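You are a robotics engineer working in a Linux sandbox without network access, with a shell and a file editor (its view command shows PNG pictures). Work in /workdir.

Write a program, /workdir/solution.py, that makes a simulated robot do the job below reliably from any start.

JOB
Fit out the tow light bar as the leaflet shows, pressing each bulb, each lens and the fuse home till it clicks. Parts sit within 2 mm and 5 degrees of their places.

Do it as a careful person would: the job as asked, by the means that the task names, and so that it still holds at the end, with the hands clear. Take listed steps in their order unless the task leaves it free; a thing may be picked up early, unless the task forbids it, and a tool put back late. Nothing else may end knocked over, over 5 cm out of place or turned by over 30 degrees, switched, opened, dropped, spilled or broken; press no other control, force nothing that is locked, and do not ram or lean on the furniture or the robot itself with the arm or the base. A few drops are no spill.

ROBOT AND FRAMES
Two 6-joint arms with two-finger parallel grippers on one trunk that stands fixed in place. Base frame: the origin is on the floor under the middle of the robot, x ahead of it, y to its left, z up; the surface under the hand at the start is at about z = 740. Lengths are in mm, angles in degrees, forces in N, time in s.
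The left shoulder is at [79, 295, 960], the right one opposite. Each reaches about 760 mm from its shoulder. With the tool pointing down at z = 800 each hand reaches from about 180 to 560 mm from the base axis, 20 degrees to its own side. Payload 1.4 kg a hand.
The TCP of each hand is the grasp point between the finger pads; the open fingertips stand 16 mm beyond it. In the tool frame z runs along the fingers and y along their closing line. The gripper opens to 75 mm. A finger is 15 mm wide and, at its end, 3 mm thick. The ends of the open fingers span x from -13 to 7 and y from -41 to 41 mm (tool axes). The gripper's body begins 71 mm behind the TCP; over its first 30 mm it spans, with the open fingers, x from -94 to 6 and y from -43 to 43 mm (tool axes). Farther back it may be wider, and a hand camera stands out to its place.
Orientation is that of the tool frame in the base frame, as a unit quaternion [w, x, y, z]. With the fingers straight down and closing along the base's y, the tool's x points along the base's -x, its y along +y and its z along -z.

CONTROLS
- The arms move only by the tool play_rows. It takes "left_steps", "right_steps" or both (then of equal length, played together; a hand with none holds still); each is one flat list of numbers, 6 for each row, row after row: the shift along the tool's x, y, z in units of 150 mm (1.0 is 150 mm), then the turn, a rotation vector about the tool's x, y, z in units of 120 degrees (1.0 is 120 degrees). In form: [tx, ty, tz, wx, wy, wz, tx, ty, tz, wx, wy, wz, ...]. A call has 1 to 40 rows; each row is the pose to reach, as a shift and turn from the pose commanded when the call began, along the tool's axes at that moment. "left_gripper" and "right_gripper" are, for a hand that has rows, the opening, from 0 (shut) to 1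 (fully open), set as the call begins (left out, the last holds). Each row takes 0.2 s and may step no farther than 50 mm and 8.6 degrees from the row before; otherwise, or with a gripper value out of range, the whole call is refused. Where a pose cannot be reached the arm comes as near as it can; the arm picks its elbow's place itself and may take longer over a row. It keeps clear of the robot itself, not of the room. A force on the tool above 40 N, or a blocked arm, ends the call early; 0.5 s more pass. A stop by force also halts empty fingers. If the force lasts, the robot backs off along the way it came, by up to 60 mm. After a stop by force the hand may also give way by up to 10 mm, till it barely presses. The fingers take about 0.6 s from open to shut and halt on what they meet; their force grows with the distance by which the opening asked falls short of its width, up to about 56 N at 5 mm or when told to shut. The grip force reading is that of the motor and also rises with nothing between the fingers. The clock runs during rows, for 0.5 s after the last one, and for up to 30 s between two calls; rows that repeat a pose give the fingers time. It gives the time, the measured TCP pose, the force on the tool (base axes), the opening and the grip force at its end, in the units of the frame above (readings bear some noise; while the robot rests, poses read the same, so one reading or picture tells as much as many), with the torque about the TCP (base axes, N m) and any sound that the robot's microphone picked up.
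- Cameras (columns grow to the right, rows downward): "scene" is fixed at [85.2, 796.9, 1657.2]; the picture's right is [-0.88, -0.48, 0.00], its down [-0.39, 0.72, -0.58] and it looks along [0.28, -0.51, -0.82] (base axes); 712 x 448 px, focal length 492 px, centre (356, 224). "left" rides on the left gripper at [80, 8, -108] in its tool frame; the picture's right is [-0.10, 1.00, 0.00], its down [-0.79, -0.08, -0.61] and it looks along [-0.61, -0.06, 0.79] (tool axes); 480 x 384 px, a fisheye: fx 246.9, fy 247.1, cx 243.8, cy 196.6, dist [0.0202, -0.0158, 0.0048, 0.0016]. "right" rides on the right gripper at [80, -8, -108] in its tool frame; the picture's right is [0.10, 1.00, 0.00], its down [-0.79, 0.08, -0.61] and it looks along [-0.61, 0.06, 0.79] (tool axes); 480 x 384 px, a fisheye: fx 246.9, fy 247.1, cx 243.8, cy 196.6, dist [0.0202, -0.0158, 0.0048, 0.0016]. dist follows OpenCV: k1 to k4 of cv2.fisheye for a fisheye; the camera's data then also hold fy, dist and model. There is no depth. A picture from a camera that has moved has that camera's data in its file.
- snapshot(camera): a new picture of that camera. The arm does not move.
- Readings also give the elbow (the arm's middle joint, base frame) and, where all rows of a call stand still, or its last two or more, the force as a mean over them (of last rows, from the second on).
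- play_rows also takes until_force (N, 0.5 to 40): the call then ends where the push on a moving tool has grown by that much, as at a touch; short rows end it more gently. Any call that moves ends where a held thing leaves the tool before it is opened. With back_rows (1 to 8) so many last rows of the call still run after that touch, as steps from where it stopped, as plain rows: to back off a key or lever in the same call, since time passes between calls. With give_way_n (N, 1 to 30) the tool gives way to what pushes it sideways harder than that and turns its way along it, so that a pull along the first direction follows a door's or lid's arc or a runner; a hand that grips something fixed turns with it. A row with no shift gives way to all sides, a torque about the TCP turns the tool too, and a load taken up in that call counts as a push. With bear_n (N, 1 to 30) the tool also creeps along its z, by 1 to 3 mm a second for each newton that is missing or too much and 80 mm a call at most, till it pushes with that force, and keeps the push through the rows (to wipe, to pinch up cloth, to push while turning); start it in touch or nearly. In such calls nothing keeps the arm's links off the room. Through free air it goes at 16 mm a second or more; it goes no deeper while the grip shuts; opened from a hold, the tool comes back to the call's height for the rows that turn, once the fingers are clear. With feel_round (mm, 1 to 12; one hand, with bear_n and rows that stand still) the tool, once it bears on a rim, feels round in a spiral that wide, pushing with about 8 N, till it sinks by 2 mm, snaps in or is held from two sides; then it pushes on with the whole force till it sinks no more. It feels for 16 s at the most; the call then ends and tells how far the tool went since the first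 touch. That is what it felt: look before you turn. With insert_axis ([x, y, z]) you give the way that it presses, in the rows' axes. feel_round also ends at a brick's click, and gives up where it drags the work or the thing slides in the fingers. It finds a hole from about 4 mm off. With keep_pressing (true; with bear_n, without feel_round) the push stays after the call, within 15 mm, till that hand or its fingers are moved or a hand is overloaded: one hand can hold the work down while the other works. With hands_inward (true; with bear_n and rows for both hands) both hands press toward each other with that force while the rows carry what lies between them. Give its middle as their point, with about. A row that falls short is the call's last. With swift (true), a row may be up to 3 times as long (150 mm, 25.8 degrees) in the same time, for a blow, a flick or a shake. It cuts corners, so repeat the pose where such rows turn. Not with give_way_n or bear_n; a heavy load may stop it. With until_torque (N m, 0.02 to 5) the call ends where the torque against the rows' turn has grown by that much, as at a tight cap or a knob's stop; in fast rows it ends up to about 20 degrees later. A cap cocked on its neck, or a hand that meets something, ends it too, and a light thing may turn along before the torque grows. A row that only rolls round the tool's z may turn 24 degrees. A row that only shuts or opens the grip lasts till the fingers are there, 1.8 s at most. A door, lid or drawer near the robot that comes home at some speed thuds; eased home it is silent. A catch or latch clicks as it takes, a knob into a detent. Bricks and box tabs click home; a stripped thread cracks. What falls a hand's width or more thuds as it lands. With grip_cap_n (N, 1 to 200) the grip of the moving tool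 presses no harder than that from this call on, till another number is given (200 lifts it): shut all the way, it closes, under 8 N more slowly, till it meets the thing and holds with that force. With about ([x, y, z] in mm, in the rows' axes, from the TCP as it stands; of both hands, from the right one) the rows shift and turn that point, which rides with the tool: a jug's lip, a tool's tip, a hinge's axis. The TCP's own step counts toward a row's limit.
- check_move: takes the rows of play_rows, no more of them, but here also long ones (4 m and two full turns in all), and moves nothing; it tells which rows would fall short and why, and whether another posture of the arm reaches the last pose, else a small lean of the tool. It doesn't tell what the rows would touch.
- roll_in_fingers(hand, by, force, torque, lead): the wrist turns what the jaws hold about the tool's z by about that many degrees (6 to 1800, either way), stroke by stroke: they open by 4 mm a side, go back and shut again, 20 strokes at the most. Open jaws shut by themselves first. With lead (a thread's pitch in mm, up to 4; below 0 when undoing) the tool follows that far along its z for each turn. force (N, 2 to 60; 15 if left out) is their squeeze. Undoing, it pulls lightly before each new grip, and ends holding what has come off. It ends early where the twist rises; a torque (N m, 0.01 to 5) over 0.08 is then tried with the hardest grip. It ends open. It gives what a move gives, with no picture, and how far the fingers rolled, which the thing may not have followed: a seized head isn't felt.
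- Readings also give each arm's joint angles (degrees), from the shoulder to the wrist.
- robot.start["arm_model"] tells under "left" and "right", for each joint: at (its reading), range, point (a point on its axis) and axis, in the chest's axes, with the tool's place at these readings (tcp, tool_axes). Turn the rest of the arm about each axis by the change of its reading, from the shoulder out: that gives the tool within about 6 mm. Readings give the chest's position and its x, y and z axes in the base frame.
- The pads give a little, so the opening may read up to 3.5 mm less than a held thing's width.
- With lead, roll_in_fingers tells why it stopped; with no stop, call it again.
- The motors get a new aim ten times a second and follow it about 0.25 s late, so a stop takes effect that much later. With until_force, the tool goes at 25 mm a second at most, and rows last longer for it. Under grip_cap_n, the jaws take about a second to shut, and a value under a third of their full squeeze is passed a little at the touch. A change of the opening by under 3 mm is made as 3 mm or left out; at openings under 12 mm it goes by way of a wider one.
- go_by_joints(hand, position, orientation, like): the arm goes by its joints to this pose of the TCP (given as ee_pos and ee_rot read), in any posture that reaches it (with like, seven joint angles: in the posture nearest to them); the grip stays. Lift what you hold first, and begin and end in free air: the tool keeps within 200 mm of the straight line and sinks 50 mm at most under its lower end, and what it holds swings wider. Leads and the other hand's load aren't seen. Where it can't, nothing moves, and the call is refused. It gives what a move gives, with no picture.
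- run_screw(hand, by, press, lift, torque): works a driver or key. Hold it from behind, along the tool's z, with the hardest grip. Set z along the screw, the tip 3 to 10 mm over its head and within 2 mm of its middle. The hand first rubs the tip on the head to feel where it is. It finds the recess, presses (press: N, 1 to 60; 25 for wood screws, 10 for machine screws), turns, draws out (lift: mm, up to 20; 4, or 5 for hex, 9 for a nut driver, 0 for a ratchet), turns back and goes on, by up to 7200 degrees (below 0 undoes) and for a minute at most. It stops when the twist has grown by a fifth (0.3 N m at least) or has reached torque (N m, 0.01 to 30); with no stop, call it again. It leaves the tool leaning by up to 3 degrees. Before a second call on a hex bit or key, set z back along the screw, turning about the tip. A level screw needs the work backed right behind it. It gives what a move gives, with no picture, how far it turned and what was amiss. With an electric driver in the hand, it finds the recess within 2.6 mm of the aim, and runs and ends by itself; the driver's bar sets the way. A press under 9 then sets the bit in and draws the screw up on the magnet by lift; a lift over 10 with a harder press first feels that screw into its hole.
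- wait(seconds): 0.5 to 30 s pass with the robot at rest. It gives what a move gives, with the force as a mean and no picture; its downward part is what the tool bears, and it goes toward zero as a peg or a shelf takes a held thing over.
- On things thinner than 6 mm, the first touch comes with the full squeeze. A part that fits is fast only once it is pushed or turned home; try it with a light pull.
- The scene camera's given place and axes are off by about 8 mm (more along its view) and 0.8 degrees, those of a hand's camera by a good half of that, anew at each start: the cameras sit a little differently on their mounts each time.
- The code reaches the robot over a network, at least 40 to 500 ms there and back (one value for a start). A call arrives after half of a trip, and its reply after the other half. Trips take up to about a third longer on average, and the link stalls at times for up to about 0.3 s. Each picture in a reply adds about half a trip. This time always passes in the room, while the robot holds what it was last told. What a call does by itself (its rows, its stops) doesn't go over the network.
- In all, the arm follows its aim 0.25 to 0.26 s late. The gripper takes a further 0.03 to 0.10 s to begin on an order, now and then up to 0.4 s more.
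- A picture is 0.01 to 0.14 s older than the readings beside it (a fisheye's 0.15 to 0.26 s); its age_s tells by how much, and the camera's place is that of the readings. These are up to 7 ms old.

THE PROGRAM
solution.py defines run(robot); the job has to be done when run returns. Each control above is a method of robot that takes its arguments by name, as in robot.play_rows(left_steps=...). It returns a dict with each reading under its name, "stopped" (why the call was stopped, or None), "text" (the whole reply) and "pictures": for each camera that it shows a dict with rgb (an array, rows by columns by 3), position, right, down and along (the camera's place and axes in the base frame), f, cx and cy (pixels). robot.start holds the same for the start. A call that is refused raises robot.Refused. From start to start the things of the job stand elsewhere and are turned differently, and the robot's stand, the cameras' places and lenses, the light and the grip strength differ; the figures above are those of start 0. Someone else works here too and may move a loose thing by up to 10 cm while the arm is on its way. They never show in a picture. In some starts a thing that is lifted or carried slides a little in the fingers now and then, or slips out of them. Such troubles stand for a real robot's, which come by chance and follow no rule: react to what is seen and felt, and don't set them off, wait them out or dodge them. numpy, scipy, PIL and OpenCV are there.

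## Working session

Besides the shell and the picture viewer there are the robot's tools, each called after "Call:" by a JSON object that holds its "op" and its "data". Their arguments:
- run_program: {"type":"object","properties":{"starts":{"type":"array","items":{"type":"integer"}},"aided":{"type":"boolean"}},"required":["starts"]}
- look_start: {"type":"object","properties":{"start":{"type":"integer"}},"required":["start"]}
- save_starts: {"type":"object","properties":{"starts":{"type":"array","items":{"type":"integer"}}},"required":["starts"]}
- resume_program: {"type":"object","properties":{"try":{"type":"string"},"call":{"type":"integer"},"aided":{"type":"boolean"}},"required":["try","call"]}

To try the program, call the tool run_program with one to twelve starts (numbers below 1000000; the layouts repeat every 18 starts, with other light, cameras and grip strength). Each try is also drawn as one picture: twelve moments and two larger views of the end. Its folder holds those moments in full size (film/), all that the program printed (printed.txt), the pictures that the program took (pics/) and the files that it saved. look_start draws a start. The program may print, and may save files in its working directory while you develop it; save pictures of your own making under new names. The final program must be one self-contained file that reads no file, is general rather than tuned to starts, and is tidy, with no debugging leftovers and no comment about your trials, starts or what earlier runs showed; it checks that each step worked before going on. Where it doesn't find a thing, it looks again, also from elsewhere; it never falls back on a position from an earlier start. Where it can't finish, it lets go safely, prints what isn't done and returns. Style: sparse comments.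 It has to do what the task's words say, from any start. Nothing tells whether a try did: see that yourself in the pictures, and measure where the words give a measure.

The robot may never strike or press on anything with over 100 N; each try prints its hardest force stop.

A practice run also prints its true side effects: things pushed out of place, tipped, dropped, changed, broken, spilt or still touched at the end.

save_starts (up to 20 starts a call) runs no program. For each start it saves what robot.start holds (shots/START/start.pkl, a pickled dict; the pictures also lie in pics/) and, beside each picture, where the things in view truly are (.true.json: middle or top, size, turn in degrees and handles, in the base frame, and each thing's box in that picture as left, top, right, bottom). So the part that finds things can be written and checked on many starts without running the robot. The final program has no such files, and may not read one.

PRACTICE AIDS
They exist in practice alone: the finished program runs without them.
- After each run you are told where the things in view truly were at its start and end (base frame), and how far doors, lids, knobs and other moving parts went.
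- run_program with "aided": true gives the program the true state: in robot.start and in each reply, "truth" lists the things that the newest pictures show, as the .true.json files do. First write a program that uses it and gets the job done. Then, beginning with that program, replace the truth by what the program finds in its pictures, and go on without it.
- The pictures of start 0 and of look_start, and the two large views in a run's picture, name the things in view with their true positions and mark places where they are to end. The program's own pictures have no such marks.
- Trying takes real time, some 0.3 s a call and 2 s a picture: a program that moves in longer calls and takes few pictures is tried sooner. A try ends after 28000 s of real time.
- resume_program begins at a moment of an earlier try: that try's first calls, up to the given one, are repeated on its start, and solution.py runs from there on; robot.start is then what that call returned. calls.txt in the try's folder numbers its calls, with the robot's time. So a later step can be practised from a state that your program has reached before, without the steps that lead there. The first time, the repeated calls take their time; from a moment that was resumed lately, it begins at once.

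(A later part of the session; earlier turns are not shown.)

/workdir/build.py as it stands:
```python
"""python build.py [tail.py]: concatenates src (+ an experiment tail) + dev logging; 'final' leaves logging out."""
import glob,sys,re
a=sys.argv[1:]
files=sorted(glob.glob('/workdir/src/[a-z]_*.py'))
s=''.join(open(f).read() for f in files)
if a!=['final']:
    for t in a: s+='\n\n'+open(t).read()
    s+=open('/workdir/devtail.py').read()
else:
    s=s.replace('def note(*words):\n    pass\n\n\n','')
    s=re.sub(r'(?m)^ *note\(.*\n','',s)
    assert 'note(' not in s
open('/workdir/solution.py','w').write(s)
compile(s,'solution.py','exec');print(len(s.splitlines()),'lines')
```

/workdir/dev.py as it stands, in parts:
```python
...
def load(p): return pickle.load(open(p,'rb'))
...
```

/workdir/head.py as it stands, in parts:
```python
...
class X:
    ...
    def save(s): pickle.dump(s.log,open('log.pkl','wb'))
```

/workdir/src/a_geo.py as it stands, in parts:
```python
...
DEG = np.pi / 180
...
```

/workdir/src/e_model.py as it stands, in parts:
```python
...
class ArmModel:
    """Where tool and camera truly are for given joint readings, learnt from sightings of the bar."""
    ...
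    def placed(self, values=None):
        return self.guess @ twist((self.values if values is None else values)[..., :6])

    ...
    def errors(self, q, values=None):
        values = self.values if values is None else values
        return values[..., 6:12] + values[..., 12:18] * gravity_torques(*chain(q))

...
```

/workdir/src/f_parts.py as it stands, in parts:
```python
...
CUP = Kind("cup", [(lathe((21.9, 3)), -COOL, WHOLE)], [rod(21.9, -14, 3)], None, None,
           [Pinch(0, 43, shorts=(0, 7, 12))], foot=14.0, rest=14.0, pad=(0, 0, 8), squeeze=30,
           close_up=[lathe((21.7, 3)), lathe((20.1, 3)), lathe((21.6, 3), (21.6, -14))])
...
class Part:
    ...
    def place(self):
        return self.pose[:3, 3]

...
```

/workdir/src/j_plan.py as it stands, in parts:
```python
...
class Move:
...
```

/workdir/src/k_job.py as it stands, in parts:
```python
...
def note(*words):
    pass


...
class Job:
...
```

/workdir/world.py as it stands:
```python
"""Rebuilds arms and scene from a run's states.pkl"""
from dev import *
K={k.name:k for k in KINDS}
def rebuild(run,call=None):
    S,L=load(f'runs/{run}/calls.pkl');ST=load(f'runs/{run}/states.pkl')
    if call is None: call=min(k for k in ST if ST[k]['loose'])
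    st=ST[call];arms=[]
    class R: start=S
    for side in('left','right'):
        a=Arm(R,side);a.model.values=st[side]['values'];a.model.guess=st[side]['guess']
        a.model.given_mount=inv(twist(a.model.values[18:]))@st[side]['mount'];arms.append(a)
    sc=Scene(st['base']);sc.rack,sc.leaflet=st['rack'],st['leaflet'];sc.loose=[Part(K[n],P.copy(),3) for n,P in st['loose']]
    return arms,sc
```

View /workdir/runs/026_start36/film.png

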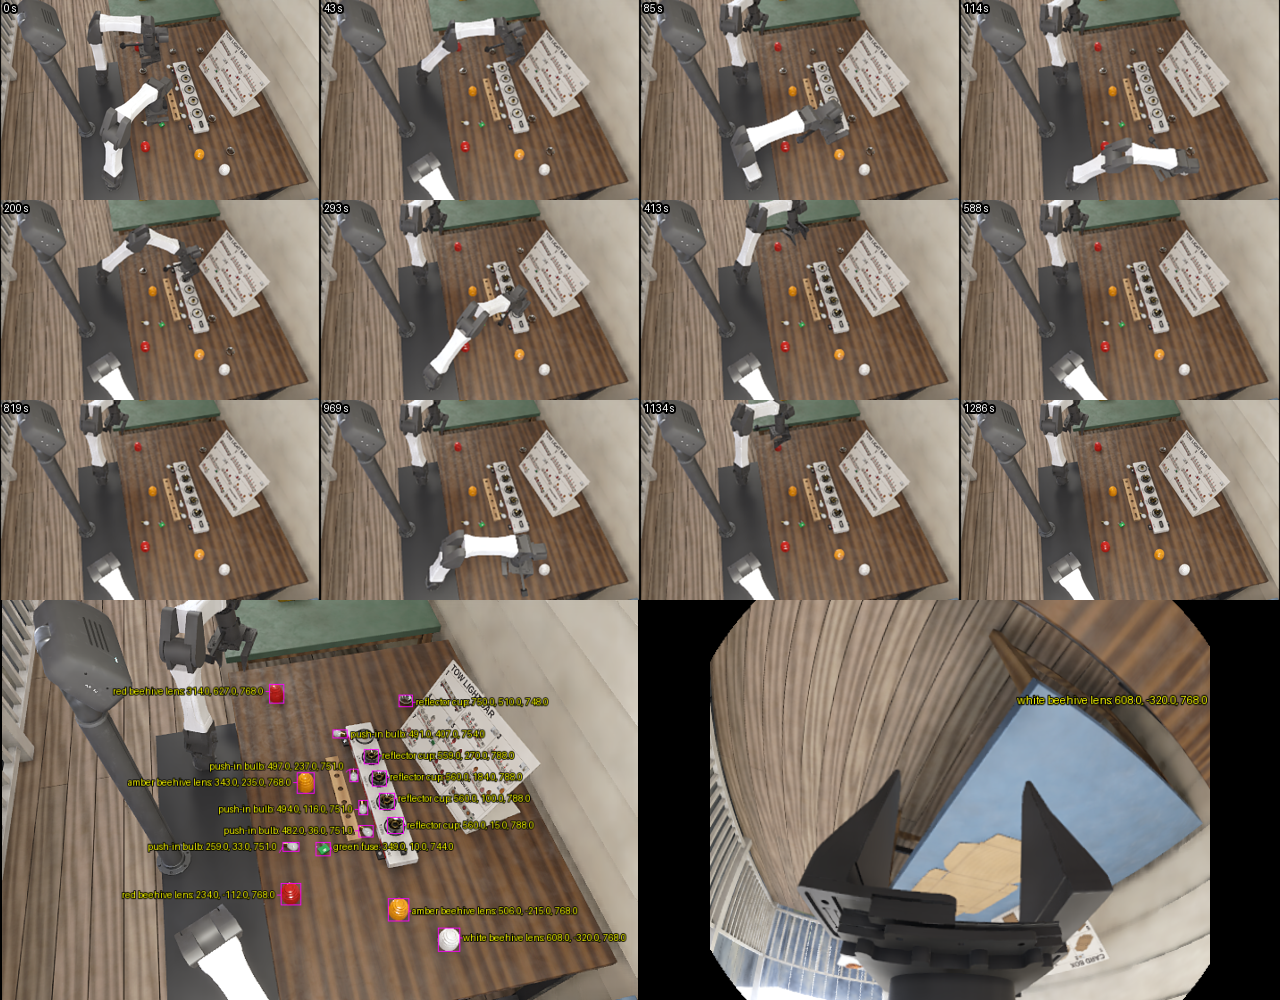

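```bash
cd /workdir; ls runs/026_start40; ls runs/026_start40/pics | wc -l; sed -n '1,3p' runs/026_start40/calls.txt; grep -n "left the tool" runs/026_start40/calls.txt | cut -c1-200; ls runs/026_start40/pics | tail -3; cat runs/026_start40/pics/$(ls runs/026_start40/pics | tail -2 | head -1)
```

```text
calls.txt
film
film.png
pics
printed.txt
solution.py
638
1 5.2 s play_rows
2 8.5 s play_rows
3 8.7 s snapshot
996_left.png
999_left.json
999_left.png
{"position": [439.4, 205.0, 1048.0], "right": [-0.9678, 0.2485, -0.0394], "down": [0.2405, 0.9597, 0.1452], "along": [0.0738, 0.131, -0.9886], "f": 246.9, "cx": 243.8, "cy": 196.6, "fy": 247.1, "dist": [0.0202, -0.0158, 0.0048, 0.0016], "model": "fisheye", "age_s": 0.188}
```

```bash
cd /workdir; python - <<'E'
import glob,json,numpy as np
from PIL import Image
def near(run,p,maxn):
    out=[]
    for f in sorted(glob.glob(f'runs/{run}/pics/*.json'),key=lambda f:int(f.split('/')[-1].split('_')[0])):
        j=json.load(open(f));d=np.array(p)-j['position'];a=d@j['along']/np.linalg.norm(d)
        if a>0.8 and np.linalg.norm(d)<maxn: out.append((f,int(np.linalg.norm(d))))
    return out
a=near('026_start36',(740,509,748),260);print([(f.split('/')[-1][:-5],d) for f,d in a])
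b=near('026_start40',(321,-439,755),300);print([(f.split('/')[-1][:-5],d) for f,d in b])
E
sed -n '880,930p' runs/026_start40/calls.txt | tr '\n' ';'
```

```text
[('240_left', 181), ('254_left', 180), ('268_left', 189), ('274_left', 193), ('340_left', 174)]
[('090_right', 295), ('786_right', 226), ('794_right', 190), ('804_right', 282), ('1015_right', 299), ('1151_right', 257)]
880 1864.3 s play_rows;881 1866.0 s play_rows;882 1866.2 s snapshot;883 1868.7 s play_rows;884 1868.9 s snapshot;885 1870.9 s play_rows;886 1871.2 s snapshot;887 1874.0 s play_rows;888 1874.2 s snapshot;889 1879.0 s play_rows;890 1881.1 s play_rows;891 1881.3 s snapshot;892 1883.2 s play_rows;893 1883.4 s snapshot;894 1888.2 s play_rows;895 1889.1 s play_rows;896 1889.3 s snapshot;897 1894.2 s play_rows;898 1895.5 s play_rows;899 1895.7 s snapshot;900 1898.1 s play_rows;901 1898.3 s snapshot;902 1901.8 s play_rows;903 1905.3 s play_rows;904 1905.5 s snapshot;905 1910.4 s play_rows;906 1911.9 s play_rows;907 1912.1 s snapshot;908 1915.6 s play_rows;909 1915.8 s snapshot;910 1919.8 s play_rows;911 1920.0 s snapshot;912 1922.0 s play_rows;913 1922.2 s snapshot;914 1925.0 s play_rows;915 1925.2 s snapshot;916 1928.3 s play_rows;917 1928.5 s snapshot;918 1932.3 s play_rows;919 1932.5 s snapshot;920 1934.8 s play_rows;921 1935.0 s snapshot;922 1947.7 s play_rows;923 1950.2 s play_rows;924 1954.9 s play_rows;925 1957.4 s play_rows;926 1957.6 s snapshot;927 1962.5 s play_rows;928 1964.6 s play_rows;929 1964.8 s snapshot;930 1969.6 s play_rows;
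```

```bash
cd /workdir; python - <<'E'
from PIL import Image
fs=[('36',n) for n in ('240_left','254_left','274_left')]+[('40',n) for n in ('786_right','794_right','804_right')]
im=Image.new('RGB',(1440,768))
for i,(s,n) in enumerate(fs): im.paste(Image.open(f'runs/026_start{s}/pics/{n}.png'),(i%3*480,i//3*384))
im.save('v/a.png')
E
```

```text
(no output)
```

View /workdir/v/a.png

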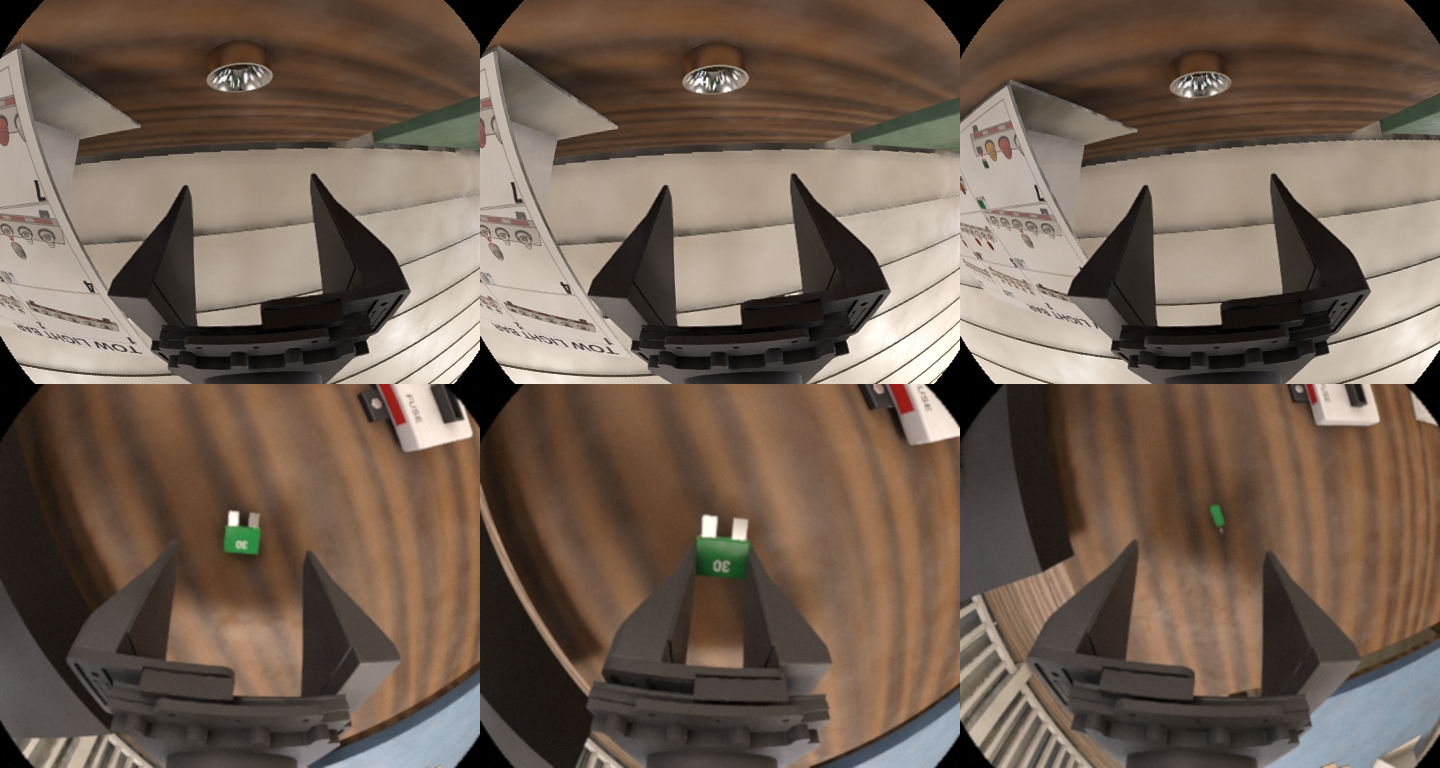

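```bash
cd /workdir; cat t17.py | head -40; cat dev.py; grep -n "MOVE cup\|TROUBLE" runs/022_start0/log.txt runs/021_start18/log.txt | cut -c1-160 | head -20; sed -n '236,280p' runs/026_start36/calls.txt | tr '\n' ';'
```

```text
"""offline planner over all known layouts; args: layouts"""
from world import *
import t16
def scenes():
    out={}
    for r in t16.M:
        arms,sc=t16.setup(r)
        for a in arms:
            a.outward=1 if a.side=='left' else -1
        out[int(r.split('start')[1])]=lambda r=r:t16.setup(r)
    for r in sorted(glob.glob('runs/01[89]_*')+glob.glob('runs/02*_*')):
        n=int(r.split('start')[1])%18
        if n not in out or r[5:8]=='018': out[n]=lambda r=r:rebuild(r[5:])
    return out
def play(arms,sc,verbose=True):
    pl=Planner(arms,sc,np.random.default_rng(0));out=[];steps=leaflet_steps();worst=0
    for n in range(45):
        steps=[s for s in steps if s]
        if not steps: break
        m=pl.next_move(steps)
        if not np.isfinite(m.cost):
            kind=steps[0][0].kind;out.append(f'STUCK {kind.name} {[p.place.round() for p in sc.loose if p.kind is kind]}');steps=steps[1:];continue
        out.append(f"{m.part.kind.name[0]}{m.arm.side[0].upper()}{'' if m.slot else '>'}{m.cost:.0f}"+(f'@{m.part.place[:2].round()}' if m.cost>24 else ''))
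        m.part.pose=m.goal
        if m.slot:
            steps[0].remove(m.slot);sc.loose.remove(m.part);sc.fitted.append(m.part)
            if m.part.kind is not CUP:
                m.part.pose=m.slot.pose;a,T=pl.pressing(m.part,m.arm);q=a.model.joints(T);g=20*a.give(q,T[:3,3]+12*T[:3,2])
                out[-1]+=f"p{a.side[0] if a is not m.arm else ''}{np.arccos(-T[2,2])/DEG:.0f}/{norm(g[3:])/DEG:.0f}"
    return out
if __name__=='__main__':
    SC=scenes()
    for n in sorted(SC):
        if sys.argv[1:] and str(n) not in sys.argv[1:]: continue
        t=time.time();out=play(*SC[n]());print(n,round(time.time()-t),'s',' '.join(out),flush=True)
import glob,pickle,time,sys
from tools import *
for f in sorted(glob.glob('/workdir/src/[a-y]_*.py')): exec(compile(open(f).read(),f,'exec'))
np.set_printoptions(linewidth=220,suppress=True,precision=2)
def load(p): return pickle.load(open(p,'rb'))
def canvas(v,s=2): 
    return cv2.resize(v.rgb[...,::-1].clip(0,255).astype(np.uint8),None,fx=s,fy=s,interpolation=cv2.INTER_CUBIC)
def dots(im,u,c,s=2,r=1):
    for p in u:
        if np.all(np.abs(p)<2000): cv2.circle(im,(int((p[0]+.5)*s*16-8),int((p[1]+.5)*s*16-8)),int(r*16),c,-1,cv2.LINE_AA,4)
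def ortho(v,o,eu,ev,us,vs,res=.25,step=10,T=np.eye(4)):
    U,Vv=np.meshgrid(np.arange(us[0],us[1],res),np.arange(vs[0],vs[1],res))
    P=np.array(o,float)+U[...,None]*np.array(eu)+Vv[...,None]*np.array(ev)
    im=(255*(v.colours(v.pixels(P,T)).clip(0,255)/255)**.7).astype(np.uint8)[...,::-1].copy();ov=im.copy()
    for u in range(-500,500,step):
        x=int(round((u-us[0])/res));y=int(round((u-vs[0])/res))
        if 0<=x<im.shape[1]: cv2.line(ov,(x,0),(x,im.shape[0]),(0,255,255),1);cv2.putText(im,str(u),(x+2,12),0,.35,(255,255,0))
        if 0<=y<im.shape[0]: cv2.line(ov,(0,y),(im.shape[1],y),(0,255,255),1);cv2.putText(im,str(u),(2,y-2),0,.35,(255,255,0))
    return cv2.addWeighted(im,.8,ov,.2,0)
def survey(run):
    N=load(f'runs/{run}/notes.pkl');V=[]
    for side,q,pic,tool,mount in N['views']:
        v=View(pic,tool@mount);cover_hand(v,tool,75);v.side=side;v.picture=pic;V.append(v)
    return N,V
def mosaic(V,z=0,res=1.,xs=(-520,420),ys=(-700,700)):
    X,Y=np.meshgrid(np.arange(xs[1],xs[0],-res),np.arange(ys[1],ys[0],-res),indexing='ij');P=np.stack([X,Y,0*X+z],-1)
    best=np.zeros(X.shape);im=np.zeros(X.shape+(3,))
    for v in V:
        u=v.pixels(P);d=v.pose[:3,3]-P;w=v.is_free(u)*d[...,2]**2/norm(d,axis=-1)**3
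        m=w>best;im[m]=v.colours(u)[m];best=np.maximum(best,w)
    im=im.clip(0,255).astype(np.uint8)[...,::-1].copy()
    for x in range(-500,500,100):
        r=int((xs[1]-x)/res);cv2.line(im,(0,r),(12,r),(0,255,255));cv2.putText(im,str(x),(14,r+4),0,.4,(0,255,255))
    for y in range(-700,700,100):
        c=int((ys[1]-y)/res);cv2.line(im,(c,0),(c,12),(0,255,255));cv2.putText(im,str(y),(c-12,24),0,.4,(0,255,255))
    return im
def true_parts(run,N):
    S=load(f'runs/{run}/calls.pkl')[0];out=[]
    for t in S['truth']:
        k={'reflector':'cup','push-in':'bulb','amber':'amber lens','red':'red lens','white':'white lens','green':'fuse'}.get(t['name'].split()[0])
        if k: out.append((k,apply(N['base'],np.array([t['centre']]))[0],t['yaw'],t['tilt']))
    return out
RUNS=sorted([p.split('/')[-2] for p in glob.glob('/workdir/runs/01[4-6]_*/notes.pkl')],key=lambda r:int(r.split('start')[1]))
def model(d):
    m=ArmModel.__new__(ArmModel);m.__dict__.update(d);return m
def robot_base(N):
    ms=[model(d) for d in N['models'].values()]
    return shift(*np.mean([(m.tool(q)-m.base@chain(q)[0])[:3,3] for m in ms for q,_,_ in m.sightings],axis=0))
COL={'cup':(255,255,0),'bulb':(255,0,255),'white lens':(255,0,0),'red lens':(0,255,0),'amber lens':(0,0,255),'fuse':(0,255,255)}
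runs/021_start18/log.txt:28:66 MOVE cup [-18.0 356.4 14.8] left 0.02 cup 4 20.00
runs/021_start18/log.txt:43:96 MOVE cup [-247.2 225.5 13.2] left 0.02 cup 3 20.00
runs/021_start18/log.txt:59:124 MOVE cup [111.2 -414.0 14.9] right 0.35 cup 1 32.00
runs/021_start18/log.txt:74:154 MOVE cup [80.7 -208.7 14.6] right 1.64 cup 2 44.00
runs/021_start18/log.txt:80:160 TROUBLE the cup is not between the fingers as it should be
runs/021_start18/log.txt:85:176 MOVE cup [113.1 -273.0 14.7] right 1.00 cup 2 44.00
runs/021_start18/log.txt:106:210 MOVE cup [168.2 323.7 14.3] left 2.23 cup 5 52.00
runs/021_start18/log.txt:283:513 TROUBLE bulb 4 does not go in
runs/021_start18/log.txt:386:671 TROUBLE bulb 4 does not go in
runs/021_start18/log.txt:497:899 TROUBLE no room to take the white lens this way
236 452.7 s play_rows;237 452.8 s snapshot;238 455.5 s play_rows;239 455.5 s snapshot;240 456.7 s play_rows;241 458.3 s play_rows;242 459.9 s play_rows;243 463.9 s play_rows;244 464.9 s play_rows;245 466.4 s play_rows;246 468.0 s play_rows;247 469.6 s play_rows;248 471.2 s play_rows;249 472.8 s play_rows;250 473.7 s play_rows;251 476.4 s play_rows;252 476.5 s snapshot;253 478.3 s play_rows;254 478.4 s snapshot;255 480.2 s play_rows;256 480.3 s snapshot;257 482.7 s play_rows;258 482.8 s snapshot;259 499.3 s play_rows;260 499.4 s snapshot;261 504.0 s play_rows;262 505.2 s play_rows;263 505.3 s snapshot;264 507.4 s play_rows;265 507.4 s snapshot;266 510.9 s play_rows;267 510.9 s snapshot;268 513.8 s play_rows;269 513.9 s snapshot;270 516.1 s play_rows;271 516.2 s snapshot;272 519.0 s play_rows;273 519.1 s snapshot;274 520.9 s play_rows;275 521.0 s snapshot;276 525.2 s play_rows;277 525.2 s snapshot;278 527.8 s play_rows;279 531.0 s play_rows;280 531.0 s snapshot;
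```

```bash
cd /workdir; cat > x9.py <<'E'
# experiment: only the farthest cup
_begin = Job.begin
def begin(self):
    _begin(self)
    self.steps = [self.steps[0][4:]]
    cups = [p for p in self.scene.loose if p.kind is CUP]
    far = max(cups, key=lambda p: p.place[0] + 0.2 * p.place[1])
    others = [p.place.copy() for p in cups if p is not far]
    note("FAR", far.place, far.belief, far.clarity)
    self.planner.candidates = lambda slots: [p for p in self.scene.loose if p.kind.upright is CUP and all(norm(p.place - o) > 15 for o in others)][:1]
    self.planner.rescuing = lambda steps: Move(np.inf)
    searches = []
    _search = self.search
    def search():
        searches.append(1)
        if len(searches) < 2: _search()
    self.search = search
    return True
Job.begin = begin
E
python build.py x9.py
```

```text
1913 lines
```

Call:
{"op": "run_program", "data": {"starts": [36,54,72,90,108,126], "aided": true}}

```text
start 36: the program ran to its end; ended at 265 s after 148 calls; force stops 0; side effects: none; picture: runs/027_start36/film.png
truly, at the start (base frame, mm): reflector cup middle [312.0, 411.0, 748.0], turned 3.0 degrees; reflector cup middle [544.0, 541.0, 748.0], turned 148.0 degrees; reflector cup middle [641.0, -21.0, 748.0], turned -170.0 degrees; reflector cup middle [731.0, 508.0, 748.0], turned 50.0 degrees; reflector cup middle [675.0, -232.0, 748.0], turned 155.0 degrees; push-in bulb middle [497.0, 237.0, 751.0], turned 118.0 degrees; amber beehive lens middle [506.0, -215.0, 768.0], turned -60.0 degrees; push-in bulb middle [491.0, 407.0, 754.0], turned 76.0 degrees; red beehive lens middle [314.0, 627.0, 768.0], turned 15.0 degrees; push-in bulb middle [482.0, 36.0, 751.0], turned 126.0 degrees; white beehive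 lens middle [608.0, -320.0, 768.0], turned 53.0 degrees; push-in bulb middle [259.0, 33.0, 751.0], turned -168.0 degrees; red beehive lens middle [234.0, -112.0, 768.0], turned 120.0 degrees; push-in bulb middle [494.0, 116.0, 751.0], turned 76.0 degrees; amber beehive lens middle [343.0, 235.0, 768.0], turned -100.0 degrees; green fuse middle [349.0, 10.0, 744.0], turned 22.0 degrees
truly, at the end (base frame, mm): reflector cup middle [312.0, 411.0, 748.0], turned 3.0 degrees; reflector cup middle [544.0, 541.0, 748.0], turned 148.0 degrees; reflector cup middle [641.0, -21.0, 748.0], turned -170.0 degrees; reflector cup middle [561.0, 355.0, 788.0], turned 34.0 degrees; reflector cup middle [675.0, -232.0, 748.0], turned 155.0 degrees; push-in bulb middle [497.0, 237.0, 751.0], turned 118.0 degrees; amber beehive lens middle [506.0, -215.0, 768.0], turned -60.0 degrees; push-in bulb middle [491.0, 407.0, 754.0], turned 76.0 degrees; red beehive lens middle [314.0, 627.0, 768.0], turned 15.0 degrees; push-in bulb middle [482.0, 36.0, 751.0], turned 126.0 degrees; white beehive lens middle [608.0, -320.0, 768.0], turned 53.0 degrees; push-in bulb middle [259.0, 33.0, 751.0], turned -168.0 degrees; red beehive lens middle [234.0, -112.0, 768.0], turned 120.0 degrees; push-in bulb middle [494.0, 116.0, 751.0], turned 76.0 degrees; amber beehive lens middle [343.0, 235.0, 768.0], turned -100.0 degrees; green fuse middle [349.0, 10.0, 744.0], turned 22.0 degrees
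All parts are fitted.

start 54: the program ran to its end; ended at 248 s after 148 calls; force stops 0; side effects: none; picture: runs/027_start54/film.png
truly, at the start (base frame, mm): reflector cup middle [312.0, 411.0, 748.0], turned 3.0 degrees; reflector cup middle [544.0, 541.0, 748.0], turned 148.0 degrees; reflector cup middle [641.0, -21.0, 748.0], turned -170.0 degrees; reflector cup middle [731.0, 508.0, 748.0], turned 50.0 degrees; reflector cup middle [675.0, -232.0, 748.0], turned 155.0 degrees; push-in bulb middle [497.0, 237.0, 751.0], turned 118.0 degrees; amber beehive lens middle [506.0, -215.0, 768.0], turned -60.0 degrees; push-in bulb middle [491.0, 407.0, 754.0], turned 76.0 degrees; red beehive lens middle [314.0, 627.0, 768.0], turned 15.0 degrees; push-in bulb middle [482.0, 36.0, 751.0], turned 126.0 degrees; white beehive lens middle [608.0, -320.0, 768.0], turned 53.0 degrees; push-in bulb middle [259.0, 33.0, 751.0], turned -168.0 degrees; red beehive lens middle [234.0, -112.0, 768.0], turned 120.0 degrees; push-in bulb middle [494.0, 116.0, 751.0], turned 76.0 degrees; amber beehive lens middle [343.0, 235.0, 768.0], turned -100.0 degrees; green fuse middle [349.0, 10.0, 744.0], turned 22.0 degrees
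truly, at the end (base frame, mm): reflector cup middle [312.0, 411.0, 748.0], turned 3.0 degrees; reflector cup middle [544.0, 541.0, 748.0], turned 148.0 degrees; reflector cup middle [641.0, -21.0, 748.0], turned -170.0 degrees; reflector cup middle [560.0, 354.0, 788.0], turned 35.0 degrees; reflector cup middle [675.0, -232.0, 748.0], turned 155.0 degrees; push-in bulb middle [497.0, 237.0, 751.0], turned 118.0 degrees; amber beehive lens middle [506.0, -215.0, 768.0], turned -60.0 degrees; push-in bulb middle [491.0, 407.0, 754.0], turned 76.0 degrees; red beehive lens middle [314.0, 627.0, 768.0], turned 15.0 degrees; push-in bulb middle [482.0, 36.0, 751.0], turned 126.0 degrees; white beehive lens middle [608.0, -320.0, 768.0], turned 53.0 degrees; push-in bulb middle [259.0, 33.0, 751.0], turned -168.0 degrees; red beehive lens middle [234.0, -112.0, 768.0], turned 120.0 degrees; push-in bulb middle [494.0, 116.0, 751.0], turned 76.0 degrees; amber beehive lens middle [343.0, 235.0, 768.0], turned -100.0 degrees; green fuse middle [349.0, 10.0, 744.0], turned 22.0 degrees
All parts are fitted.

start 72: the program ran to its end; ended at 203 s after 102 calls; force stops 0; side effects: none; picture: runs/027_start72/film.png
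truly, at the start (base frame, mm): reflector cup middle [312.0, 411.0, 748.0], turned 3.0 degrees; reflector cup middle [544.0, 541.0, 748.0], turned 148.0 degrees; reflector cup middle [641.0, -21.0, 748.0], turned -170.0 degrees; reflector cup middle [731.0, 508.0, 748.0], turned 50.0 degrees; reflector cup middle [675.0, -232.0, 748.0], turned 155.0 degrees; push-in bulb middle [497.0, 237.0, 751.0], turned 118.0 degrees; amber beehive lens middle [506.0, -215.0, 768.0], turned -60.0 degrees; push-in bulb middle [491.0, 407.0, 754.0], turned 76.0 degrees; red beehive lens middle [314.0, 627.0, 768.0], turned 15.0 degrees; push-in bulb middle [482.0, 36.0, 751.0], turned 126.0 degrees; white beehive lens middle [608.0, -320.0, 768.0], turned 53.0 degrees; push-in bulb middle [259.0, 33.0, 751.0], turned -168.0 degrees; red beehive lens middle [234.0, -112.0, 768.0], turned 120.0 degrees; push-in bulb middle [494.0, 116.0, 751.0], turned 76.0 degrees; amber beehive lens middle [343.0, 235.0, 768.0], turned -100.0 degrees; green fuse middle [349.0, 10.0, 744.0], turned 22.0 degrees
truly, at the end (base frame, mm): reflector cup middle [312.0, 411.0, 748.0], turned 3.0 degrees; reflector cup middle [544.0, 541.0, 748.0], turned 148.0 degrees; reflector cup middle [641.0, -21.0, 748.0], turned -170.0 degrees; reflector cup middle [560.0, 355.0, 788.0], turned 38.0 degrees; reflector cup middle [675.0, -232.0, 748.0], turned 155.0 degrees; push-in bulb middle [497.0, 237.0, 751.0], turned 118.0 degrees; amber beehive lens middle [506.0, -215.0, 768.0], turned -60.0 degrees; push-in bulb middle [491.0, 407.0, 754.0], turned 76.0 degrees; red beehive lens middle [314.0, 627.0, 768.0], turned 15.0 degrees; push-in bulb middle [482.0, 36.0, 751.0], turned 126.0 degrees; white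 beehive lens middle [608.0, -320.0, 768.0], turned 53.0 degrees; push-in bulb middle [494.0, 116.0, 751.0], turned 76.0 degrees; amber beehive lens middle [343.0, 235.0, 768.0], turned -100.0 degrees; green fuse middle [349.0, 10.0, 744.0], turned 22.0 degrees
All parts are fitted.

start 90: the program ran to its end; ended at 213 s after 117 calls; force stops 0; side effects: none; picture: runs/027_start90/film.png
truly, at the start (base frame, mm): reflector cup middle [312.0, 411.0, 748.0], turned 3.0 degrees; reflector cup middle [544.0, 541.0, 748.0], turned 148.0 degrees; reflector cup middle [641.0, -21.0, 748.0], turned -170.0 degrees; reflector cup middle [731.0, 508.0, 748.0], turned 50.0 degrees; reflector cup middle [675.0, -232.0, 748.0], turned 155.0 degrees; push-in bulb middle [497.0, 237.0, 751.0], turned 118.0 degrees; amber beehive lens middle [506.0, -215.0, 768.0], turned -60.0 degrees; push-in bulb middle [491.0, 407.0, 754.0], turned 76.0 degrees; red beehive lens middle [314.0, 627.0, 768.0], turned 15.0 degrees; push-in bulb middle [482.0, 36.0, 751.0], turned 126.0 degrees; white beehive lens middle [608.0, -320.0, 768.0], turned 53.0 degrees; push-in bulb middle [259.0, 33.0, 751.0], turned -168.0 degrees; red beehive lens middle [234.0, -112.0, 768.0], turned 120.0 degrees; push-in bulb middle [494.0, 116.0, 751.0], turned 76.0 degrees; amber beehive lens middle [343.0, 235.0, 768.0], turned -100.0 degrees; green fuse middle [349.0, 10.0, 744.0], turned 22.0 degrees
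truly, at the end (base frame, mm): reflector cup middle [312.0, 411.0, 748.0], turned 3.0 degrees; reflector cup middle [544.0, 541.0, 748.0], turned 148.0 degrees; reflector cup middle [641.0, -21.0, 748.0], turned -170.0 degrees; reflector cup middle [559.0, 355.0, 788.0], turned 35.0 degrees; reflector cup middle [675.0, -232.0, 748.0], turned 155.0 degrees; push-in bulb middle [497.0, 237.0, 751.0], turned 118.0 degrees; amber beehive lens middle [506.0, -215.0, 768.0], turned -60.0 degrees; push-in bulb middle [491.0, 407.0, 754.0], turned 76.0 degrees; red beehive lens middle [314.0, 627.0, 768.0], turned 15.0 degrees; push-in bulb middle [482.0, 36.0, 751.0], turned 126.0 degrees; white beehive lens middle [608.0, -320.0, 768.0], turned 53.0 degrees; push-in bulb middle [259.0, 33.0, 751.0], turned -168.0 degrees; red beehive lens middle [234.0, -112.0, 768.0], turned 120.0 degrees; push-in bulb middle [494.0, 116.0, 751.0], turned 76.0 degrees; amber beehive lens middle [343.0, 235.0, 768.0], turned -100.0 degrees; green fuse middle [349.0, 10.0, 744.0], turned 22.0 degrees
All parts are fitted.

start 108: the program ran to its end; ended at 230 s after 108 calls; force stops 0; side effects: none; picture: runs/027_start108/film.png
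truly, at the start (base frame, mm): reflector cup middle [312.0, 411.0, 748.0], turned 3.0 degrees; reflector cup middle [544.0, 541.0, 748.0], turned 148.0 degrees; reflector cup middle [641.0, -21.0, 748.0], turned -170.0 degrees; reflector cup middle [731.0, 508.0, 748.0], turned 50.0 degrees; reflector cup middle [675.0, -232.0, 748.0], turned 155.0 degrees; push-in bulb middle [497.0, 237.0, 751.0], turned 118.0 degrees; amber beehive lens middle [506.0, -215.0, 768.0], turned -60.0 degrees; push-in bulb middle [491.0, 407.0, 754.0], turned 76.0 degrees; red beehive lens middle [314.0, 627.0, 768.0], turned 15.0 degrees; push-in bulb middle [482.0, 36.0, 751.0], turned 126.0 degrees; white beehive lens middle [608.0, -320.0, 768.0], turned 53.0 degrees; push-in bulb middle [259.0, 33.0, 751.0], turned -168.0 degrees; red beehive lens middle [234.0, -112.0, 768.0], turned 120.0 degrees; push-in bulb middle [494.0, 116.0, 751.0], turned 76.0 degrees; amber beehive lens middle [343.0, 235.0, 768.0], turned -100.0 degrees; green fuse middle [349.0, 10.0, 744.0], turned 22.0 degrees
truly, at the end (base frame, mm): reflector cup middle [312.0, 411.0, 748.0], turned 3.0 degrees; reflector cup middle [544.0, 541.0, 748.0], turned 148.0 degrees; reflector cup middle [641.0, -21.0, 748.0], turned -170.0 degrees; reflector cup middle [561.0, 355.0, 788.0], turned 37.0 degrees; reflector cup middle [675.0, -232.0, 748.0], turned 155.0 degrees; push-in bulb middle [497.0, 237.0, 751.0], turned 118.0 degrees; amber beehive lens middle [506.0, -215.0, 768.0], turned -60.0 degrees; push-in bulb middle [491.0, 407.0, 754.0], turned 76.0 degrees; red beehive lens middle [314.0, 627.0, 768.0], turned 15.0 degrees; push-in bulb middle [482.0, 36.0, 751.0], turned 126.0 degrees; white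 beehive lens middle [608.0, -320.0, 768.0], turned 53.0 degrees; push-in bulb middle [259.0, 33.0, 751.0], turned -168.0 degrees; red beehive lens middle [234.0, -112.0, 768.0], turned 120.0 degrees; push-in bulb middle [494.0, 116.0, 751.0], turned 76.0 degrees; amber beehive lens middle [343.0, 235.0, 768.0], turned -100.0 degrees; green fuse middle [349.0, 10.0, 744.0], turned 22.0 degrees
All parts are fitted.

start 126: the program ran to its end; ended at 201 s after 103 calls; force stops 0; side effects: none; picture: runs/027_start126/film.png
truly, at the start (base frame, mm): reflector cup middle [312.0, 411.0, 748.0], turned 3.0 degrees; reflector cup middle [544.0, 541.0, 748.0], turned 148.0 degrees; reflector cup middle [641.0, -21.0, 748.0], turned -170.0 degrees; reflector cup middle [731.0, 508.0, 748.0], turned 50.0 degrees; reflector cup middle [675.0, -232.0, 748.0], turned 155.0 degrees; push-in bulb middle [497.0, 237.0, 751.0], turned 118.0 degrees; amber beehive lens middle [506.0, -215.0, 768.0], turned -60.0 degrees; push-in bulb middle [491.0, 407.0, 754.0], turned 76.0 degrees; red beehive lens middle [314.0, 627.0, 768.0], turned 15.0 degrees; push-in bulb middle [482.0, 36.0, 751.0], turned 126.0 degrees; white beehive lens middle [608.0, -320.0, 768.0], turned 53.0 degrees; push-in bulb middle [259.0, 33.0, 751.0], turned -168.0 degrees; red beehive lens middle [234.0, -112.0, 768.0], turned 120.0 degrees; push-in bulb middle [494.0, 116.0, 751.0], turned 76.0 degrees; amber beehive lens middle [343.0, 235.0, 768.0], turned -100.0 degrees; green fuse middle [349.0, 10.0, 744.0], turned 22.0 degrees
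truly, at the end (base frame, mm): reflector cup middle [312.0, 411.0, 748.0], turned 3.0 degrees; reflector cup middle [544.0, 541.0, 748.0], turned 148.0 degrees; reflector cup middle [641.0, -21.0, 748.0], turned -170.0 degrees; reflector cup middle [560.0, 355.0, 788.0], turned 37.0 degrees; reflector cup middle [675.0, -232.0, 748.0], turned 155.0 degrees; push-in bulb middle [497.0, 237.0, 751.0], turned 118.0 degrees; amber beehive lens middle [506.0, -215.0, 768.0], turned -60.0 degrees; push-in bulb middle [491.0, 407.0, 754.0], turned 76.0 degrees; red beehive lens middle [314.0, 627.0, 768.0], turned 15.0 degrees; push-in bulb middle [482.0, 36.0, 751.0], turned 126.0 degrees; white beehive lens middle [608.0, -320.0, 768.0], turned 53.0 degrees; push-in bulb middle [259.0, 33.0, 751.0], turned -168.0 degrees; red beehive lens middle [234.0, -112.0, 768.0], turned 120.0 degrees; push-in bulb middle [494.0, 116.0, 751.0], turned 76.0 degrees; amber beehive lens middle [343.0, 235.0, 768.0], turned -100.0 degrees; green fuse middle [349.0, 10.0, 744.0], turned 22.0 degrees
All parts are fitted.
```

```bash
cd /workdir; for s in 36 54 72 90 108 126; do echo == $s; grep "FAR\|MOVE\|hover\|take\| at \|width\|held\|TROUBLE" runs/027_start$s/log.txt | cut -c1-110 | tr '\n' '|'; echo; done; python - <<'E'
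from tr import *
for s in (36,54,72,90,108,126):
    S,L=load(f'runs/027_start{s}/calls.pkl');ST=load(f'runs/027_start{s}/states.pkl')
    k=[int(l.split()[0]) for l in open(f'runs/027_start{s}/log.txt') if ' at ' in l][0]
    a=ST[k]['left'];m=ArmModel(S,'left');m.values=a['values'];m.guess=a['guess']
    print(s,'q',(a['q']/DEG).round(1),'err',(m.errors(a['q'])/DEG).round(1),'dist',norm((inv(m.placed())@[171,323,14,1])[:2]).round(1),(inv(m.placed())@[171,323,14,1])[2].round(1),'ranges',S['arm_model']['left']['range'][2])
E
```

```text
== 36
66 FAR [168.4 321.9 14.2] 9.48 0.19|66 MOVE cup [168.4 321.9 14.2] left 21.61 cup 5 52.00|69 hover 4.25 25.97|69 take [2.1 1.5 -1.3] 4.25 25.97|69 TROUBLE no room to take the cup this way|81 MOVE cup [170.3 323.1 12.9] left 96.01 [-235.0 -380.0 14.0] 52.00|83 hover 4.27 25.02|83 take [0.9 -0.6 -0.5] 4.27 25.02|83 TROUBLE no room to take the cup this way|93 MOVE cup [168.6 325.0 13.8] left 30.90 cup 5 52.00|95 hover 4.73 27.35|95 take [2.3 -2.8 -0.9] 4.73 27.35|95 TROUBLE no room to take the cup this way|106 MOVE cup [168.6 323.6 14.3] left 27.41 cup 5 52.00|108 hover 3.98 24.62|108 take [2.2 -1.7 -1.7] 3.98 24.62|118 at [-0.4 0.3 -1.0]|119 width 42.50|122 held [-1.8 -0.0 -0.2] [-0.1 -1.0 -0.1]|126 held [0.1 0.0 -0.0] [-0.1 0.3 0.1]|136 held [-0.1 0.0 -0.0] [-0.1 -0.7 0.1]|
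== 54
68 FAR [166.7 321.9 14.5] 8.33 0.19|68 MOVE cup [166.7 321.9 14.5] left 5.13 cup 5 52.00|71 hover 4.53 31.20|71 take [3.3 1.6 -2.1] 4.53 31.20|71 TROUBLE no room to take the cup this way|82 MOVE cup [166.5 320.8 14.7] left 8.08 cup 5 52.00|84 hover 3.93 27.99|84 take [3.3 1.9 -2.3] 3.93 27.99|89 at [0.6 0.4 -0.3]|90 width 42.20|93 held [-0.2 0.1 0.7] [0.1 0.7 -0.2]|97 held [0.1 -0.4 -1.0] [0.0 1.9 0.1]|109 held [-0.0 0.0 -0.2] [-0.2 0.0 -0.1]|118 held [0.1 0.1 -0.1] [-0.0 0.2 -0.0]|126 held [0.1 0.1 -0.2] [-0.0 -0.3 -0.0]|134 held [0.2 -0.1 -0.0] [-0.1 0.4 -0.0]|
== 72
69 FAR [167.1 323.8 14.3] 5.26 0.19|69 MOVE cup [167.1 323.8 14.3] left 7.65 cup 5 52.00|72 hover 3.05 20.83|72 take [2.5 -2.0 -1.8] 3.05 20.83|75 at [0.6 0.1 1.2]|76 width 42.30|79 held [-3.0 0.1 -1.1] [0.1 0.2 -0.1]|83 held [-0.4 0.0 0.2] [-0.2 -0.1 0.2]|90 held [-0.1 -0.0 0.4] [-0.0 0.0 -0.0]|
== 90
66 FAR [168.2 322.4 14.6] 5.94 0.17|66 MOVE cup [168.2 322.4 14.6] left 6.50 cup 5 52.00|69 hover 3.61 30.86|69 take [1.7 0.5 -1.6] 3.61 30.86|77 at [2.1 0.2 3.7]|77 TROUBLE the fingers do not get round the part|91 MOVE cup [168.3 323.0 13.3] left 10.66 cup 5 52.00|93 hover 4.53 34.14|93 take [2.2 -0.3 -1.3] 4.53 34.14|96 at [0.1 0.2 0.2]|97 width 42.30|100 held [-0.6 0.2 0.8] [0.1 0.4 0.2]|104 held [-0.4 0.1 0.4] [0.1 0.1 0.0]|
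== 108
65 FAR [168.6 323.7 14.4] 9.01 0.26|65 MOVE cup [168.6 323.7 14.4] left 10.05 cup 5 52.00|69 hover 4.00 27.19|69 take [0.6 -0.8 -2.2] 4.00 27.19|73 at [-0.2 -0.4 1.4]|74 width 42.20|77 held [0.1 -0.1 0.5] [0.1 0.1 -0.1]|81 held [-0.1 -0.1 -0.9] [-0.1 2.0 0.2]|92 held [0.3 0.1 0.2] [0.1 0.9 -0.2]|
== 126
65 FAR [166.3 322.6 13.9] 9.11 0.20|65 MOVE cup [166.3 322.6 13.9] left 9.89 cup 5 52.00|68 hover 4.35 31.82|68 take [4.2 0.7 -0.6] 4.35 31.82|68 TROUBLE no room to take the cup this way|79 MOVE cup [168.7 322.4 14.4] left 17.57 cup 5 52.00|81 hover 4.70 32.63|81 take [2.9 0.8 -1.2] 4.70 32.63|84 at [0.0 -0.4 -1.0]|85 width 42.40|88 held [-2.3 0.1 -1.5] [0.1 -1.3 -0.3]|92 held [-0.2 0.1 -0.1] [-0.2 -0.3 0.4]|
36 q [ 18.1   6.9 -17.4 -26.2  -2.8   0.1] err [ 0.  -0.7  0.  -1.4  0.7  2. ] dist 696.9 -207.0 ranges [0.0, 0.0]
54 q [ 18.2   7.2 -17.8 -26.1  -2.7  -0.5] err [ 0.  -0.6 -0.  -1.4  0.8  2.4] dist 696.8 -205.8 ranges [0.0, 0.0]
72 q [ 18.2   8.  -19.3 -25.2  -3.1  -0.1] err [ 0.  -0.6 -0.  -1.5  0.8  2. ] dist 696.6 -206.6 ranges [0.0, 0.0]
90 q [ 18.2   8.3 -19.4 -24.9  -3.   -0.2] err [ 0.  -0.4 -0.1 -1.5  0.8  2.2] dist 696.3 -204.2 ranges [0.0, 0.0]
108 q [ 18.2   7.9 -18.8 -25.9  -3.1   0.5] err [ 0.  -0.8  0.1 -1.4  0.8  2. ] dist 697.0 -207.1 ranges [0.0, 0.0]
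126 q [ 18.1   6.4 -16.2 -26.7  -2.8   0.2] err [ 0.  -0.7  0.1 -1.5  0.9  1.9] dist 696.7 -207.2 ranges [0.0, 0.0]
```

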